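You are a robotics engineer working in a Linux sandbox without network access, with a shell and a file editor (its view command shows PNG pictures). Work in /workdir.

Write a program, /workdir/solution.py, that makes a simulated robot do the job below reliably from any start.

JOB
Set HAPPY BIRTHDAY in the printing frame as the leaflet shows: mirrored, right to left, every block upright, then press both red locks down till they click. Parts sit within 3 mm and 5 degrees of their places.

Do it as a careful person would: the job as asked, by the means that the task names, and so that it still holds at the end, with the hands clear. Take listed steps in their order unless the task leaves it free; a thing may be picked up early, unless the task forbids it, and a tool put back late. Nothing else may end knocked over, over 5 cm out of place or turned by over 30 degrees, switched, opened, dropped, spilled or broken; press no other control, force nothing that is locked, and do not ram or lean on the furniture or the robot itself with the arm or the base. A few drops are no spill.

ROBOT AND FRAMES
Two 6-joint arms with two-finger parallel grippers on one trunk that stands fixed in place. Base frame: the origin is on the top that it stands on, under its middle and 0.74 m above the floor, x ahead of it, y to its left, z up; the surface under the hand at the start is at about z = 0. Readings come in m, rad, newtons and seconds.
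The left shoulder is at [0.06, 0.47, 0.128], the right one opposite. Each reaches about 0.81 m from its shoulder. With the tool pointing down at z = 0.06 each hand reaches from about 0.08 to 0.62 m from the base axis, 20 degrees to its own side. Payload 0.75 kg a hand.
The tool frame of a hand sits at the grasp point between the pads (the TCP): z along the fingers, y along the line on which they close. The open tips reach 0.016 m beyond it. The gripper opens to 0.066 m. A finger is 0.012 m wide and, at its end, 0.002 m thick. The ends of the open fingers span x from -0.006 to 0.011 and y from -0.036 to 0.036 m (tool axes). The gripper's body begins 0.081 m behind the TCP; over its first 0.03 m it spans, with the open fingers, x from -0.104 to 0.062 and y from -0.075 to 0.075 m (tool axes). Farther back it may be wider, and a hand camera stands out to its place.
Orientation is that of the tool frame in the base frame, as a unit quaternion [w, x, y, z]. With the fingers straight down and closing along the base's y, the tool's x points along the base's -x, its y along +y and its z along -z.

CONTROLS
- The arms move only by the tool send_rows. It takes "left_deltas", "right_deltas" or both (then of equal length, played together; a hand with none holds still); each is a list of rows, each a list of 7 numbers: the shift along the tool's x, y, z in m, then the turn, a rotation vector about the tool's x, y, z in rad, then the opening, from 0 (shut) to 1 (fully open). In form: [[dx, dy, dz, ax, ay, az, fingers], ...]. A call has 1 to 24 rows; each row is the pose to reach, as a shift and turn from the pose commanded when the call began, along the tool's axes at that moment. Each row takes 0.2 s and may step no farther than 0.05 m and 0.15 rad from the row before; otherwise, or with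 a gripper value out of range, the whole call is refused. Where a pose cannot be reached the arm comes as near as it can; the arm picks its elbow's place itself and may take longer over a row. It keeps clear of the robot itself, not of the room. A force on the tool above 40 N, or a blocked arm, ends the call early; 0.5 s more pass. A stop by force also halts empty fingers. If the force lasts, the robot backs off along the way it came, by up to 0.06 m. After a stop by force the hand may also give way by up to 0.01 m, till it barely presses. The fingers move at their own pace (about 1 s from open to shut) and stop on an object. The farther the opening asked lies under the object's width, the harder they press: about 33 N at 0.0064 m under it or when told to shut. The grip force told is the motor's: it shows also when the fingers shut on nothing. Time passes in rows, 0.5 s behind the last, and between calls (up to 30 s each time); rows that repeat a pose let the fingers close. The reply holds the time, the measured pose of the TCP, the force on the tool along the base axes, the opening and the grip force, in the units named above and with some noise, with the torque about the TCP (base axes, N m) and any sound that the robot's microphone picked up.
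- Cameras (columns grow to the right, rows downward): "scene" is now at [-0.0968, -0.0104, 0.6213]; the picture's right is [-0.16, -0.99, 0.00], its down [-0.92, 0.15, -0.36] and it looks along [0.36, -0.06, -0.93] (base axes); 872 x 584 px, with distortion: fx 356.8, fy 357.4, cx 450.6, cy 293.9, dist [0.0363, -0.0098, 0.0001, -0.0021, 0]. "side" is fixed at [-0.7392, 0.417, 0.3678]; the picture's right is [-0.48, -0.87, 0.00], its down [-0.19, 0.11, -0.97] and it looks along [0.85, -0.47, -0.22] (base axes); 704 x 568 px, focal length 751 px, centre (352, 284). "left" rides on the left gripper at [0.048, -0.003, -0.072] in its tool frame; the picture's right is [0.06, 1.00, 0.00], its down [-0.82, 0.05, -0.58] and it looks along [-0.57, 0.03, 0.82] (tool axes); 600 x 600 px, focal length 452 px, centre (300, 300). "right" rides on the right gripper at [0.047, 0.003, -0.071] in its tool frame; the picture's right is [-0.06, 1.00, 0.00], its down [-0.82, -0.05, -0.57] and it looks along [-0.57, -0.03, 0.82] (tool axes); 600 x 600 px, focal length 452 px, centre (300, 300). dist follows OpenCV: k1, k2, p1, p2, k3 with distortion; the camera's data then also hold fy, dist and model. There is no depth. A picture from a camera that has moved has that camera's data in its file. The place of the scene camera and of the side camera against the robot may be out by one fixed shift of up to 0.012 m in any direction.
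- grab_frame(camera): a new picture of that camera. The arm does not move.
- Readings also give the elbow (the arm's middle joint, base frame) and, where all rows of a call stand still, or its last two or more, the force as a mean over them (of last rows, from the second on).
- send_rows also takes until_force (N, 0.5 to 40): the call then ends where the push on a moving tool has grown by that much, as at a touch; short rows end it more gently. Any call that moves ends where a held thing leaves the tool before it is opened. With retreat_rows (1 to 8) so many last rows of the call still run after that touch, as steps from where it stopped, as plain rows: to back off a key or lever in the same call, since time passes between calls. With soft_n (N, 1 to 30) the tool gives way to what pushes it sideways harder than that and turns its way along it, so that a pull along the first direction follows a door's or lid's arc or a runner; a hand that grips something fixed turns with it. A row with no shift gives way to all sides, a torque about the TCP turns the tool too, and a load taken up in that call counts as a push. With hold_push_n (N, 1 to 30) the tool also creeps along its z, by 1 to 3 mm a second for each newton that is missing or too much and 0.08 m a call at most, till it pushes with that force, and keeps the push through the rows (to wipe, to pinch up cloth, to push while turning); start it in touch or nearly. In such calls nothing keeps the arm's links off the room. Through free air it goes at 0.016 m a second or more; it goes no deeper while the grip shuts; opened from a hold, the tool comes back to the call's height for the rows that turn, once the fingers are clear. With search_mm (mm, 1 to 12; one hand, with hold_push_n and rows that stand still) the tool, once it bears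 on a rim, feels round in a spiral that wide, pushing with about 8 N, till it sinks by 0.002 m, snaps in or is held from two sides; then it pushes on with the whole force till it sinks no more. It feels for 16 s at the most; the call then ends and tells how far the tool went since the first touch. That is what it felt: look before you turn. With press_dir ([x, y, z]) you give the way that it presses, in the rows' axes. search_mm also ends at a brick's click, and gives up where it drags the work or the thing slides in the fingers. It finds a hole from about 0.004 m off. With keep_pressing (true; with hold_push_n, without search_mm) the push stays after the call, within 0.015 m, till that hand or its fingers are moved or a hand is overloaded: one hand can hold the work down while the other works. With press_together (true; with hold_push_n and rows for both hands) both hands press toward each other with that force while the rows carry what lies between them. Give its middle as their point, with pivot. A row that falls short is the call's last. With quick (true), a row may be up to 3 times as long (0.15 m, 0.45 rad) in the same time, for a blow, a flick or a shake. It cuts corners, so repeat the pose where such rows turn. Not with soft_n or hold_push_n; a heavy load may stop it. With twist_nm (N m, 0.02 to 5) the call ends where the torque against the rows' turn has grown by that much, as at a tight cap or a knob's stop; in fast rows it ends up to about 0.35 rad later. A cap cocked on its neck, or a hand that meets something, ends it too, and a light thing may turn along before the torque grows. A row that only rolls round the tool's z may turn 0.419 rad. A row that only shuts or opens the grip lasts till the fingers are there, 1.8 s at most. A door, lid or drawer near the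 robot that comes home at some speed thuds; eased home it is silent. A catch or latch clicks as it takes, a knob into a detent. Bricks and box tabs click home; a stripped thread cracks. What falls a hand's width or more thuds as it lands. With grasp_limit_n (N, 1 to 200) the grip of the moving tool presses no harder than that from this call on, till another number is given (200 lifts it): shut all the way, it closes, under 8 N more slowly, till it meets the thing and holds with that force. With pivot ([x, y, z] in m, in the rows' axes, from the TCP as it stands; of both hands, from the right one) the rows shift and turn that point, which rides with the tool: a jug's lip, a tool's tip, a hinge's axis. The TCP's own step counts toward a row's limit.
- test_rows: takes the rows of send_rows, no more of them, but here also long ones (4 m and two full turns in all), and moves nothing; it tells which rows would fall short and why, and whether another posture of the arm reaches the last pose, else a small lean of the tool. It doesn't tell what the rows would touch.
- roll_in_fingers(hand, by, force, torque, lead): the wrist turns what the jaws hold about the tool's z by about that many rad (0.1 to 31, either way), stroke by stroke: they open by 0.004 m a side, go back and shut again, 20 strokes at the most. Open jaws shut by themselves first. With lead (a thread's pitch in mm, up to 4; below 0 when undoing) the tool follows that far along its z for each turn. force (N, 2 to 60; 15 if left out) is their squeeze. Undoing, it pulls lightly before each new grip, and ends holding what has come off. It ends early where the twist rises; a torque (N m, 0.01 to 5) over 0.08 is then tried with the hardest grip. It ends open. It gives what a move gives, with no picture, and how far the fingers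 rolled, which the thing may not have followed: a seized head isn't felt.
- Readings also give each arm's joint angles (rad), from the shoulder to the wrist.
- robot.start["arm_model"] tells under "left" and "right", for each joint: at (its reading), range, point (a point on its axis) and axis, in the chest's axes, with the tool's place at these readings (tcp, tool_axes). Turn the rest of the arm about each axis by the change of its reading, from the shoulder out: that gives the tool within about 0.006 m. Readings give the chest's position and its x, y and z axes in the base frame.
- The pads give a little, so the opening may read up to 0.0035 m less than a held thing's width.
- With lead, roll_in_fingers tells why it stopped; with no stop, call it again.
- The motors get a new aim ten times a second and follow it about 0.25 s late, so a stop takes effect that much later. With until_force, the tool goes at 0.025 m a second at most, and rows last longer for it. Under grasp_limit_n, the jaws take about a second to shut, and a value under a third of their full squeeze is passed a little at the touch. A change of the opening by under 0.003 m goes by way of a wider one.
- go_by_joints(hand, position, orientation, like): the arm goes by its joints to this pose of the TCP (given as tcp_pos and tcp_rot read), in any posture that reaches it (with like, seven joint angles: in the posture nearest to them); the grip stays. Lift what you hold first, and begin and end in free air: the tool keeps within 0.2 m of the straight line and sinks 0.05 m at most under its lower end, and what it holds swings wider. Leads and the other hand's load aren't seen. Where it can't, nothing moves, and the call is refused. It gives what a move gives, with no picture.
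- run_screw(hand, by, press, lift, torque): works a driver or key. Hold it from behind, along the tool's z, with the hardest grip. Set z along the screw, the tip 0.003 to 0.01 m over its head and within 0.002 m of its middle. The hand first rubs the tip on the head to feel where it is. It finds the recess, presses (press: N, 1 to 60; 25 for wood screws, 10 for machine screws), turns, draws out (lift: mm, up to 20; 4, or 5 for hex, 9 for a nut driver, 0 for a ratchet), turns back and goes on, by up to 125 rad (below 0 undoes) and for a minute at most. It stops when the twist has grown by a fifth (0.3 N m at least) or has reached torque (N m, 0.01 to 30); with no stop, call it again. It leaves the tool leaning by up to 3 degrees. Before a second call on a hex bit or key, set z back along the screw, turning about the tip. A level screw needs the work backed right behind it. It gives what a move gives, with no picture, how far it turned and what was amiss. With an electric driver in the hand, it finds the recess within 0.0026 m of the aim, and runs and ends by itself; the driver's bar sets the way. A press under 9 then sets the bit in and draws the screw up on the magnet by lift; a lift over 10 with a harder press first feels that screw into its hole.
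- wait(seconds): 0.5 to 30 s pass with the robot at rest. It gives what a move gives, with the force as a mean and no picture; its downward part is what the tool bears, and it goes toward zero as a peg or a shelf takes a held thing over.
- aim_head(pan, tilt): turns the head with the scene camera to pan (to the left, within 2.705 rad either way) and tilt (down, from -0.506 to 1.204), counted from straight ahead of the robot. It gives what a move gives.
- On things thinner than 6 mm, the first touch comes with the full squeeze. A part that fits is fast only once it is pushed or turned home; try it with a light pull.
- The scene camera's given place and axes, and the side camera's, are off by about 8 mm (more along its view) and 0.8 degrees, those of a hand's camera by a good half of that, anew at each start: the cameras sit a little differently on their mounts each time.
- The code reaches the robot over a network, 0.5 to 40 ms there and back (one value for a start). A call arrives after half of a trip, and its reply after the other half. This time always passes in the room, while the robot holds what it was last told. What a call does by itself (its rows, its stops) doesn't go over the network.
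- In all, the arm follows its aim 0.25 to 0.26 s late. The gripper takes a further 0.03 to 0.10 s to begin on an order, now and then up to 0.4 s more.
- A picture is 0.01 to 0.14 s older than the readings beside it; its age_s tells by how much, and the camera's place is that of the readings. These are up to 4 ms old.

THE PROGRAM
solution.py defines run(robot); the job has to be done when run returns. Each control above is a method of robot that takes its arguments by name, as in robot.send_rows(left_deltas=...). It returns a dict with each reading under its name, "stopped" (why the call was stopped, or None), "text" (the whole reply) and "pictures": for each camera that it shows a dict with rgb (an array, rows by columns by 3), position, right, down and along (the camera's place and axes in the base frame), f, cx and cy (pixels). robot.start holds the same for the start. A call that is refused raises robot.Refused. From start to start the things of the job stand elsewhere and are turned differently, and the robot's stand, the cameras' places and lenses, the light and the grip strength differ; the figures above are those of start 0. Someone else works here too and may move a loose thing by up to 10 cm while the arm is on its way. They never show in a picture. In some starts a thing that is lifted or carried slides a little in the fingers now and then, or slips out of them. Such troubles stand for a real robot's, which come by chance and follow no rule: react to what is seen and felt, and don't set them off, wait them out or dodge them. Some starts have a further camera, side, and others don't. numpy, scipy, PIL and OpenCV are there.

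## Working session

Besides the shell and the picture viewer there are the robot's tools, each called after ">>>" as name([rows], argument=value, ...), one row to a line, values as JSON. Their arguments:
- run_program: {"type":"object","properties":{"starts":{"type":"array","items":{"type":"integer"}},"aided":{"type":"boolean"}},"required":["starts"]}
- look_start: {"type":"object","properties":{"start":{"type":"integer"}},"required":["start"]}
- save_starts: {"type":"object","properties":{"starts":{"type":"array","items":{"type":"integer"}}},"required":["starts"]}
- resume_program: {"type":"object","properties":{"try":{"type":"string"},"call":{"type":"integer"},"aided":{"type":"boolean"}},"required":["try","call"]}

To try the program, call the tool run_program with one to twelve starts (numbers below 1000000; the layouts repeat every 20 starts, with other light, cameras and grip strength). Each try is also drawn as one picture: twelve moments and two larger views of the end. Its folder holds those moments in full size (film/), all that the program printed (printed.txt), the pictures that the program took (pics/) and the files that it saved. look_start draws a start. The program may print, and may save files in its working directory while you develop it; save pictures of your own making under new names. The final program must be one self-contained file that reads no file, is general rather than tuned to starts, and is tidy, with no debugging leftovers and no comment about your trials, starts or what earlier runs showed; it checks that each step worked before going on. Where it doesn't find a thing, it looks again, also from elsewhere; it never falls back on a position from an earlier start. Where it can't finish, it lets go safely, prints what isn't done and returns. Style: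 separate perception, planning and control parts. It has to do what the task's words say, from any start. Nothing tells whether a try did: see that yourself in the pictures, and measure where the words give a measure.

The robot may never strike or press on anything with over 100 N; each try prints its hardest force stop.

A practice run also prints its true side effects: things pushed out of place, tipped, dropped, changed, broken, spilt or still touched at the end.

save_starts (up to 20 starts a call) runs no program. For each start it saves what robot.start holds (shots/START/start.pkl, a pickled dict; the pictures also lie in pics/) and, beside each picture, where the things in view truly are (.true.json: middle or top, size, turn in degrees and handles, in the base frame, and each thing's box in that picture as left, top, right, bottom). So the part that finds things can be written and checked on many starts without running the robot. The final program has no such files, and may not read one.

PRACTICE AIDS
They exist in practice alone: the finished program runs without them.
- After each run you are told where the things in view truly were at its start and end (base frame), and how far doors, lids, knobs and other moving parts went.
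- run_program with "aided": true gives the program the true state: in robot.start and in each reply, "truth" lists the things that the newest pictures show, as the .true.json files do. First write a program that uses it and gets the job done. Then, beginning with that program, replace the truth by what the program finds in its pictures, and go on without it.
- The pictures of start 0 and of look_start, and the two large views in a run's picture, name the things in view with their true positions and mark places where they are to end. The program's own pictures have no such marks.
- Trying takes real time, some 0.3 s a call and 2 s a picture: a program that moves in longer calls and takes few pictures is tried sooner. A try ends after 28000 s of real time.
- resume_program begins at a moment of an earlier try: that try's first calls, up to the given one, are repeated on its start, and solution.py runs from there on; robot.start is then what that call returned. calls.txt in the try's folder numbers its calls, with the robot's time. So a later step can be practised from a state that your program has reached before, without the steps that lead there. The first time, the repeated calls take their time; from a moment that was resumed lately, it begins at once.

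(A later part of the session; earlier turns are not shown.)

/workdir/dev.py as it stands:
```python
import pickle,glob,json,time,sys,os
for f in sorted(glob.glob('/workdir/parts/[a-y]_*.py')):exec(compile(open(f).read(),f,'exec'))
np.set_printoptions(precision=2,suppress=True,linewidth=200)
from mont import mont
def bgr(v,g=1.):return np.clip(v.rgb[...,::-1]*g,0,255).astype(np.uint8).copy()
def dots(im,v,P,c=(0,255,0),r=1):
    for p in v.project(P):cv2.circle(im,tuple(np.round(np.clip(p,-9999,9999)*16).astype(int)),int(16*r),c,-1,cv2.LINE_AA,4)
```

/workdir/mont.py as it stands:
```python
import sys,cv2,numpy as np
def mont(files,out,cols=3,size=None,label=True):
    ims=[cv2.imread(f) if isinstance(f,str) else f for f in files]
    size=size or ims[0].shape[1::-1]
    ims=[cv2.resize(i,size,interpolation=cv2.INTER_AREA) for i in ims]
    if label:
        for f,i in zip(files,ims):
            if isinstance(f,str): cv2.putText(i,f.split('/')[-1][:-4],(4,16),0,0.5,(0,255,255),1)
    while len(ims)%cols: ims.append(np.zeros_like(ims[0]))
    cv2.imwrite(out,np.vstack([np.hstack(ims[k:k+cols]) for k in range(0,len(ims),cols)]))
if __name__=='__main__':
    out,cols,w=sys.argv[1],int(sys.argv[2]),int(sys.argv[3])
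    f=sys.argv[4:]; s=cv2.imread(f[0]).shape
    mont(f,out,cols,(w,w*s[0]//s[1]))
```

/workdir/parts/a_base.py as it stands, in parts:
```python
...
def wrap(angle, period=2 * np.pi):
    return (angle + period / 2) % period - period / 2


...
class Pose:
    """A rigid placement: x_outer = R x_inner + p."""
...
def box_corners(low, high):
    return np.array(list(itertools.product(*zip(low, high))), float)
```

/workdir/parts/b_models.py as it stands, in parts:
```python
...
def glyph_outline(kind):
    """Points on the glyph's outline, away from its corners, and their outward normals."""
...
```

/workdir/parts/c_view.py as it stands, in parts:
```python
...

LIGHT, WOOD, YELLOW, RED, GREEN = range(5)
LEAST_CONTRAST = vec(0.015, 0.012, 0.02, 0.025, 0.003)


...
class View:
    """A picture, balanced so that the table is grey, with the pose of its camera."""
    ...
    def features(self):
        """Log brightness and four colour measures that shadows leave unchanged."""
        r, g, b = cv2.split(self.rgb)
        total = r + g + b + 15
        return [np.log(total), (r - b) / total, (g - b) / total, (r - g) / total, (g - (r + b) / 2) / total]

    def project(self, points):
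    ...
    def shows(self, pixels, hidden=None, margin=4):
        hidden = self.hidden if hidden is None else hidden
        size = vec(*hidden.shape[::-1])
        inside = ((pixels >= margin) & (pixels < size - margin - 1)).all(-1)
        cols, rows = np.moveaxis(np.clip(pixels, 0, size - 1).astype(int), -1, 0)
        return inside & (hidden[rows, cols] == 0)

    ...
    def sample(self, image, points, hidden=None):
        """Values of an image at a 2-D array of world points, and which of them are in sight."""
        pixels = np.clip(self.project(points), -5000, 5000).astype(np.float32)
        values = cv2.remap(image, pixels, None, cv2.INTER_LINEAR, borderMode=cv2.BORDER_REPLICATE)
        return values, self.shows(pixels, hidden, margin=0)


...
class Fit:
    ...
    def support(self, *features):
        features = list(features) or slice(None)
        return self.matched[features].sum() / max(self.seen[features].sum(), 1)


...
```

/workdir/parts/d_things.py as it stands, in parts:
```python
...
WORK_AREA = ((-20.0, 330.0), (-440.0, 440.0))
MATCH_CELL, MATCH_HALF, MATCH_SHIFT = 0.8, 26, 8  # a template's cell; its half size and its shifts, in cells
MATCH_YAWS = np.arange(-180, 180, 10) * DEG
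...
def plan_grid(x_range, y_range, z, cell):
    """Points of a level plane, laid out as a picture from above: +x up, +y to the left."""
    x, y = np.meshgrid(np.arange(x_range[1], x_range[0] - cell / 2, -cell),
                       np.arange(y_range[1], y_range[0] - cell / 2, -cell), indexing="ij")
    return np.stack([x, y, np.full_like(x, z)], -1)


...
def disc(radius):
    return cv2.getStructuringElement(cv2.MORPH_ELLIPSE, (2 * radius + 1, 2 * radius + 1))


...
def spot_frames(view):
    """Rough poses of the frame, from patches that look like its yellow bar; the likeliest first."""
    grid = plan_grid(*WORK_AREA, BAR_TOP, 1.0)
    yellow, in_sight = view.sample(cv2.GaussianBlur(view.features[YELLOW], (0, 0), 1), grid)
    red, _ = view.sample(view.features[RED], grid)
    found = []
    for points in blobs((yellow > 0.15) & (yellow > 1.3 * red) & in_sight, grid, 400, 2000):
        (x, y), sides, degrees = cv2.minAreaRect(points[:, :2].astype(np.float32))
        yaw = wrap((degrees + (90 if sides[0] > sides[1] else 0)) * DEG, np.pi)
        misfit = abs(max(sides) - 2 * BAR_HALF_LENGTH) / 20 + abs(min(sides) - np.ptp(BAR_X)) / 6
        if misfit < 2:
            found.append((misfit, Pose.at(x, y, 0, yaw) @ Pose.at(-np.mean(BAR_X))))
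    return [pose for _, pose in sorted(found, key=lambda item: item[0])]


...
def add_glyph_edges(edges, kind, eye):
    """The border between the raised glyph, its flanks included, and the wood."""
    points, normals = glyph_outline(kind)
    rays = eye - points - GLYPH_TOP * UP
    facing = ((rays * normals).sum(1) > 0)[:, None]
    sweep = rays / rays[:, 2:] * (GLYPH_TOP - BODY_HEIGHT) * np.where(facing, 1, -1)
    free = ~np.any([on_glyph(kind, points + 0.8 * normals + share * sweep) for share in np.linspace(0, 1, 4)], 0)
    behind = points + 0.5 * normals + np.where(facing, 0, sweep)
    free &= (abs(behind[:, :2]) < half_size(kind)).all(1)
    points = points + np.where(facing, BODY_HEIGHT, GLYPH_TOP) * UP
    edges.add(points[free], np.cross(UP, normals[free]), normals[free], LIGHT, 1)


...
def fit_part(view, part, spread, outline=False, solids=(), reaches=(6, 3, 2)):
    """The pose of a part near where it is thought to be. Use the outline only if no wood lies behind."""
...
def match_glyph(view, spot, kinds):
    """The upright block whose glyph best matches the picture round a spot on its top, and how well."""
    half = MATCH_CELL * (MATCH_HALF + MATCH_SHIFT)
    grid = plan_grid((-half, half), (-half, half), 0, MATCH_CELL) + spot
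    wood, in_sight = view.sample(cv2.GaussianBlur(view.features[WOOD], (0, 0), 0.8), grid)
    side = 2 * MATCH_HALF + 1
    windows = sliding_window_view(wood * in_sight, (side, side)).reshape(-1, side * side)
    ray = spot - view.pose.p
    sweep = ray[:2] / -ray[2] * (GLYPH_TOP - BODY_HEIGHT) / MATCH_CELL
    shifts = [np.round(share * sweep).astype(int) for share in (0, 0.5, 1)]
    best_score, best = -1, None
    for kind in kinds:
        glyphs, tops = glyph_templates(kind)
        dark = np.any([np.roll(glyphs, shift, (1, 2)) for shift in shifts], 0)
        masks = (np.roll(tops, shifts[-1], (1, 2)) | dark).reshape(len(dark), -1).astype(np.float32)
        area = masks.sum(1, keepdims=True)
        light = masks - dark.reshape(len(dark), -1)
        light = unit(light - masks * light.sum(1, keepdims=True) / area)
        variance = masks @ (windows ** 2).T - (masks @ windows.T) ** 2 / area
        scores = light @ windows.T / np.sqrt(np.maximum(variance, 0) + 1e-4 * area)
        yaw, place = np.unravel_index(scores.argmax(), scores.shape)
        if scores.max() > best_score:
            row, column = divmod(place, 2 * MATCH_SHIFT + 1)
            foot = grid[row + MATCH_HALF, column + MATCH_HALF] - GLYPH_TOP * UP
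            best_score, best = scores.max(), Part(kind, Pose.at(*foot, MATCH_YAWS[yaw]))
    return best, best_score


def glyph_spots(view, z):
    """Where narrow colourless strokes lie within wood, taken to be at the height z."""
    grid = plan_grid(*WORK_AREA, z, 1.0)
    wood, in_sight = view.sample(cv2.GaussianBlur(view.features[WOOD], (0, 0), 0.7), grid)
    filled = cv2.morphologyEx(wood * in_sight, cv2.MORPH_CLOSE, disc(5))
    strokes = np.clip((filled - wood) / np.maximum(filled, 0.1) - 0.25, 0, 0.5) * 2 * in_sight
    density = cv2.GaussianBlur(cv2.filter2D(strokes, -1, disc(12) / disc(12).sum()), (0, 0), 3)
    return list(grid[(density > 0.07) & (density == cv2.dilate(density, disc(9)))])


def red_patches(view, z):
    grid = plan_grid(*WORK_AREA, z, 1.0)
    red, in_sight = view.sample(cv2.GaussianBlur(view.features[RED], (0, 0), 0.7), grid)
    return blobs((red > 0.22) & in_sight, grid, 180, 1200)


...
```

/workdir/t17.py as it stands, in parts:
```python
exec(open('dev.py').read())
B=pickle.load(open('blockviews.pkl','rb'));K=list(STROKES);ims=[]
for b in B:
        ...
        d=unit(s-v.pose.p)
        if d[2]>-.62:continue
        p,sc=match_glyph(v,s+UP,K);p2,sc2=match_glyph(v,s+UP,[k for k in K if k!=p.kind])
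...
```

View /workdir/v/a.png

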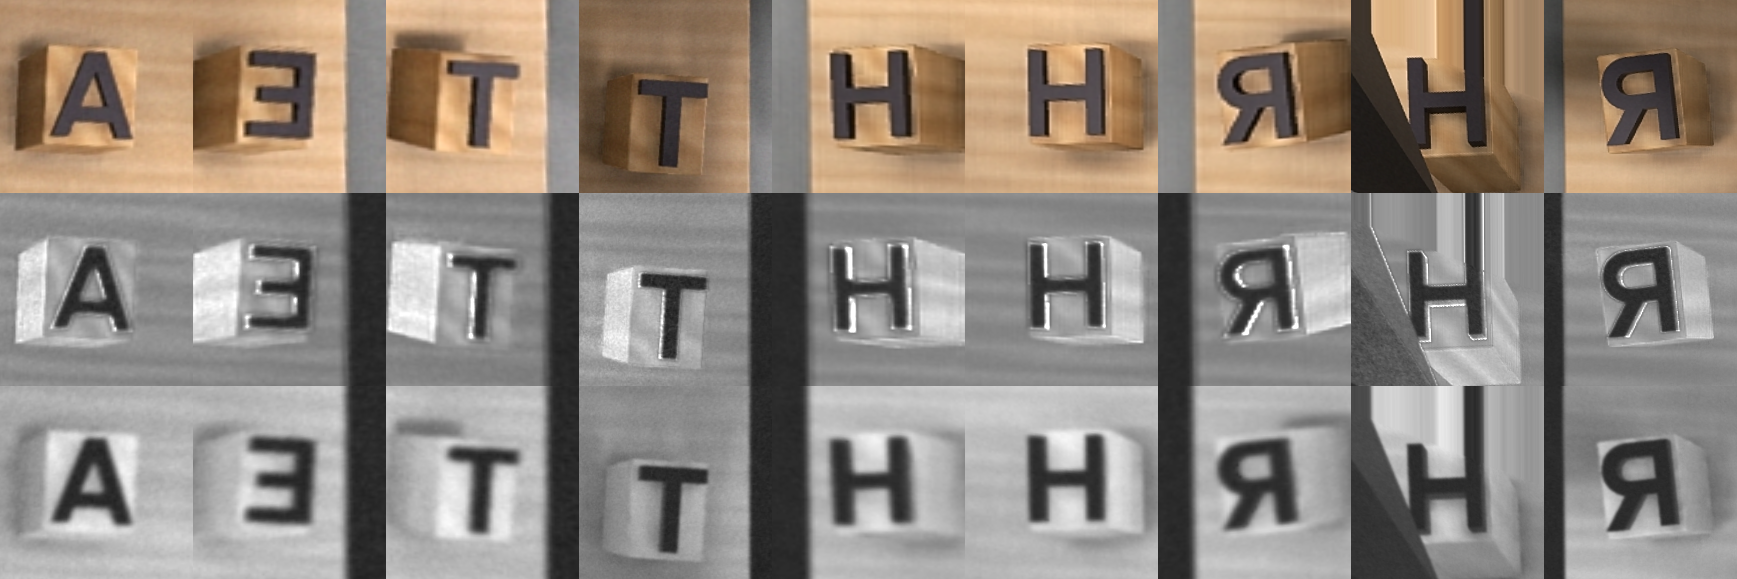

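```bash
cd /workdir; python3 - <<'E'
s=open('parts/c_view.py').read()
s=s.replace('''LIGHT, WOOD, YELLOW, RED, GREEN = range(5)
LEAST_CONTRAST = vec(0.015, 0.012, 0.02, 0.025, 0.003)
''','''LIGHT, WOOD, YELLOW, RED, BARE = range(5)  # the measures of a pixel; BARE is low on the ink of a glyph
LEAST_CONTRAST = vec(0.015, 0.012, 0.015, 0.025, 0.025)


def blur(image, sigma):
    return cv2.GaussianBlur(image, (0, 0), sigma)
''')
s=s.replace('''        """Log brightness and four colour measures that shadows leave unchanged."""
        r, g, b = cv2.split(self.rgb)
        total = r + g + b + 15
        return [np.log(total), (r - b) / total, (g - b) / total, (r - g) / total, (g - (r + b) / 2) / total]
''','''        """Log brightness, three colour measures that shadows leave unchanged, and a mix of both."""
        r, g, b = cv2.split(self.rgb)
        total = r + g + b + 15
        near, wide = blur(total, 2), blur(total, 10)
        return [np.log(total), (r - b) / near, (g - b) / near, (r - g) / near, (2 * r - b) / wide]

    @cached_property
    def warmth(self):
        return blur(self.rgb[..., 0] - self.rgb[..., 2], 0.6)
''')
open('parts/c_view.py','w').write(s)
s=open('parts/d_things.py').read()
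s=s.replace('cv2.GaussianBlur(view.features[WOOD], (0, 0), 0.8)','view.warmth').replace('+ 1e-4 * area','+ 9 * area')
s=s.replace('normals[free], LIGHT, 1)','normals[free], BARE, 1)').replace('0.8, 26, 8 ','0.8, 26, 11 ')
s=s.replace('''    wood, in_sight = view.sample(cv2.GaussianBlur(view.features[WOOD], (0, 0), 0.7), grid)
    filled = cv2.morphologyEx(wood * in_sight, cv2.MORPH_CLOSE, disc(5))
    strokes = np.clip((filled - wood) / np.maximum(filled, 0.1) - 0.25, 0, 0.5) * 2 * in_sight
    density = cv2.GaussianBlur(cv2.filter2D(strokes, -1, disc(12) / disc(12).sum()), (0, 0), 3)
''','''    wood, in_sight = view.sample(view.warmth, grid)
    filled = cv2.morphologyEx(wood * in_sight, cv2.MORPH_CLOSE, disc(5))
    strokes = np.clip((filled - wood) / np.maximum(filled, 25) - 0.3, 0, 0.4) * 2.5 * in_sight
    density = blur(cv2.filter2D(strokes, -1, disc(12) / disc(12).sum()), 3)
''')
s=s.replace('cv2.GaussianBlur(view.features[YELLOW], (0, 0), 1)','blur(view.features[YELLOW], 1)').replace('cv2.GaussianBlur(view.features[RED], (0, 0), 0.7)','blur(view.features[RED], 0.7)')
open('parts/d_things.py','w').write(s)
E
sed -i 's/        if d\[2\]>-.62:continue/        if d[2]>-.62 or not v.shows(v.project(s+box_corners((-12,-12,0),(12,12,0)))).all():continue/' t17.py; python3 t17.py
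```

```text
003_start0 left tray 1.1s
   D 0.88/I 0.70 s1.00 [-0.7 -0.1  2. ] 0 | A 0.89/L 0.66 s1.00 [-1.2 -0.3  0.4] -0 | E 0.86/L 0.68 s1.00 [59.1 -1.6  0.4] 1
   T 0.85/L 0.77 s1.00 [-0.8 -1.1 -0. ] 0 | ca 0.90/E 0.67 s1.00 [-0.1 -0.6  0.9] 0 | L 0.82/Y 0.80 s0.58 [ 9.4 -3.9 -0.4] -59
   B 0.86/P 0.67 s1.00 [ 0.1 -1.   0.9] -0 | lock 0.51 s0.33 [ 58.85 178.74   8.01] 61.4 60
003_start0 left letter t block 0.2s
   T 0.87/L 0.81 s0.96 [-0.  -0.5 -0.2] -0 | lock 0.70 s0.28 [ 52.1  181.59   7.45] 18.4 20
003_start0 right tray 0.9s
   H 0.86/Y 0.70 s0.99 [-0.5 -0.7  0. ] -1 | H 0.86/L 0.67 s0.81 [-1. -1. -0.] -1 | L 0.68/I 0.64 s0.44 [  9.2 -64.9   0. ] -90
   R 0.82/P 0.72 s1.00 [-0.4 -0.5 -0.1] 0 | ca 0.86/I 0.63 s0.99 [-1.  -0.5  0.4] -0 | P 0.88/R 0.69 s1.00 [-1.  -0.3  0.7] 0
   lock 0.73 s0.60 [ 118.92 -295.66    9.03] -0.2 0 | lock 0.72 s0.60 [ 55.3  181.31   9.03] -58.2 -60
003_start0 right letter r block 0.3s
   R 0.84/P 0.71 s0.99 [-1.1 -1.6  0.7] -0
003_start3 left tray 1.2s
   E 0.85/L 0.64 s1.00 [59.6  0.2  0.3] 1 | D 0.89/B 0.64 s1.00 [-0.7  0.4  1.9] -0 | A 0.90/Y 0.65 s1.00 [-0.5  0.4  0.4] 0
   T 0.86/L 0.78 s1.00 [-0.1  0.1 -0.2] 1 | ca 0.89/I 0.66 s1.00 [-0.   0.2  0.8] 0 | T 0.67/I 0.59 s0.79 [-0.4  0.1 -0.3] -1
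   B 0.87/P 0.68 s1.00 [0.4 0.1 1.2] -0 | lock 0.74 s0.47 [ 60.31 174.45   7.74] -23.5 -25
003_start3 left letter t block 0.1s
   
003_start3 right tray 1.1s
   Y 0.73/L 0.72 s1.00 [ 3.1  1.1 -0.2] 1 | H 0.87/Y 0.72 s0.89 [ 2.5 -0.   0.1] -0 | H 0.78/Y 0.64 s0.79 [ 3.2  0.1 -0.2] -0
   R 0.85/P 0.72 s1.00 [ 2.6 -0.7  0. ] 1 | ca 0.88/I 0.64 s1.00 [ 3.2 -0.6  0.7] 1 | P 0.87/R 0.69 s1.00 [ 4.2 -1.4  1.2] 1
   lock 0.80 s0.85 [ 123.72 -295.37    7.76] 0.7 5
003_start3 right letter r block 0.2s
   R 0.87/P 0.74 s1.00 [ 2.3 -0.9  1.4] 1
```

```bash
cd /workdir; cat > t18.py <<'E'
exec(open('dev.py').read())
B=pickle.load(open('blockviews.pkl','rb'));best={}
for b in B:
    v=View(b['pic'],b['cam'],b['wh']);v.hidden=b['mask']
    TT=[(CANDLES if 'candle' in t['name'] else t['name'].split()[1].upper(),np.array(t['centre'][:2])*1000) for t in b['truth'] if 'block' in t['name']]
    ad=[c for k,c in TT if k=='A' and c[1]>0][0];TT+=[('E',ad+[0,-60]),('L',ad+[60,0])]
    for k,c in TT:
        s=np.r_[c,31]
        if np.linalg.norm(s-v.pose.p)>135 or not v.shows(v.project(s+box_corners((-13,-13,0),(13,13,0)))).all():continue
        p,sc=match_glyph(v,s,[k]);p.pose=Pose.at(*p.pose.p,wrap(p.pose.yaw,np.pi));f=fit_part(v,p,[1.5,1.5,.5,.003,.003,.1]);best.setdefault(k,[]).append((v,f.pose,sc,f.support()))
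ims=[]
for k in sorted(best):
    L=best[k];print(k,len(L),[(round(float(x[2]),2),round(float(x[3]),2),round(float(x[1].p[2]),1)) for x in L])
    g=plan_grid((-15,15),(-15,15),23,1/15);im=np.mean([v.sample(v.rgb/np.percentile(v.rgb,80),P(g))[0] for v,P,_,_ in L],0)[...,::-1];im=np.clip(im**.7*220,0,255).astype(np.uint8).copy()
    for p in glyph_outline(k)[0]:cv2.circle(im,tuple(np.round((15-p[1::-1])*15).astype(int)),1,(0,255,0),-1)
    cv2.putText(im,k,(5,20),0,.7,(0,0,255),2);ims.append(im)
mont(ims,'v/a.png',4)
E
python3 t18.py
```

```text
A 4 [(0.84, 0.77, 8.0), (0.91, 0.77, 8.1), (0.7, 0.94, 8.0), (0.9, 0.73, 7.9)]
B 2 [(0.85, 0.89, 8.3), (0.73, 0.93, 8.2)]
D 2 [(0.88, 0.62, 8.1), (0.73, 0.74, 8.1)]
E 1 [(0.81, 0.86, 8.2)]
H 4 [(0.87, 0.8, 8.0), (0.9, 0.8, 8.0), (0.88, 0.82, 8.0), (0.87, 0.83, 8.0)]
I 2 [(0.86, 0.93, 8.0), (0.62, 0.97, 8.0)]
L 2 [(0.85, 0.9, 8.0), (0.72, 0.9, 8.0)]
P 4 [(0.84, 0.97, 8.4), (0.89, 0.91, 8.2), (0.85, 0.87, 8.2), (0.85, 0.95, 8.1)]
R 2 [(0.82, 0.95, 8.2), (0.88, 0.88, 8.1)]
T 2 [(0.86, 0.96, 8.0), (0.58, 0.96, 8.0)]
Y 4 [(0.86, 0.89, 8.0), (0.91, 0.95, 8.0), (0.61, 0.87, 7.9), (0.89, 0.89, 7.9)]
candles 4 [(0.84, 0.97, 8.4), (0.8, 0.94, 8.3), (0.69, 0.94, 8.1), (0.87, 0.95, 8.3)]
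```

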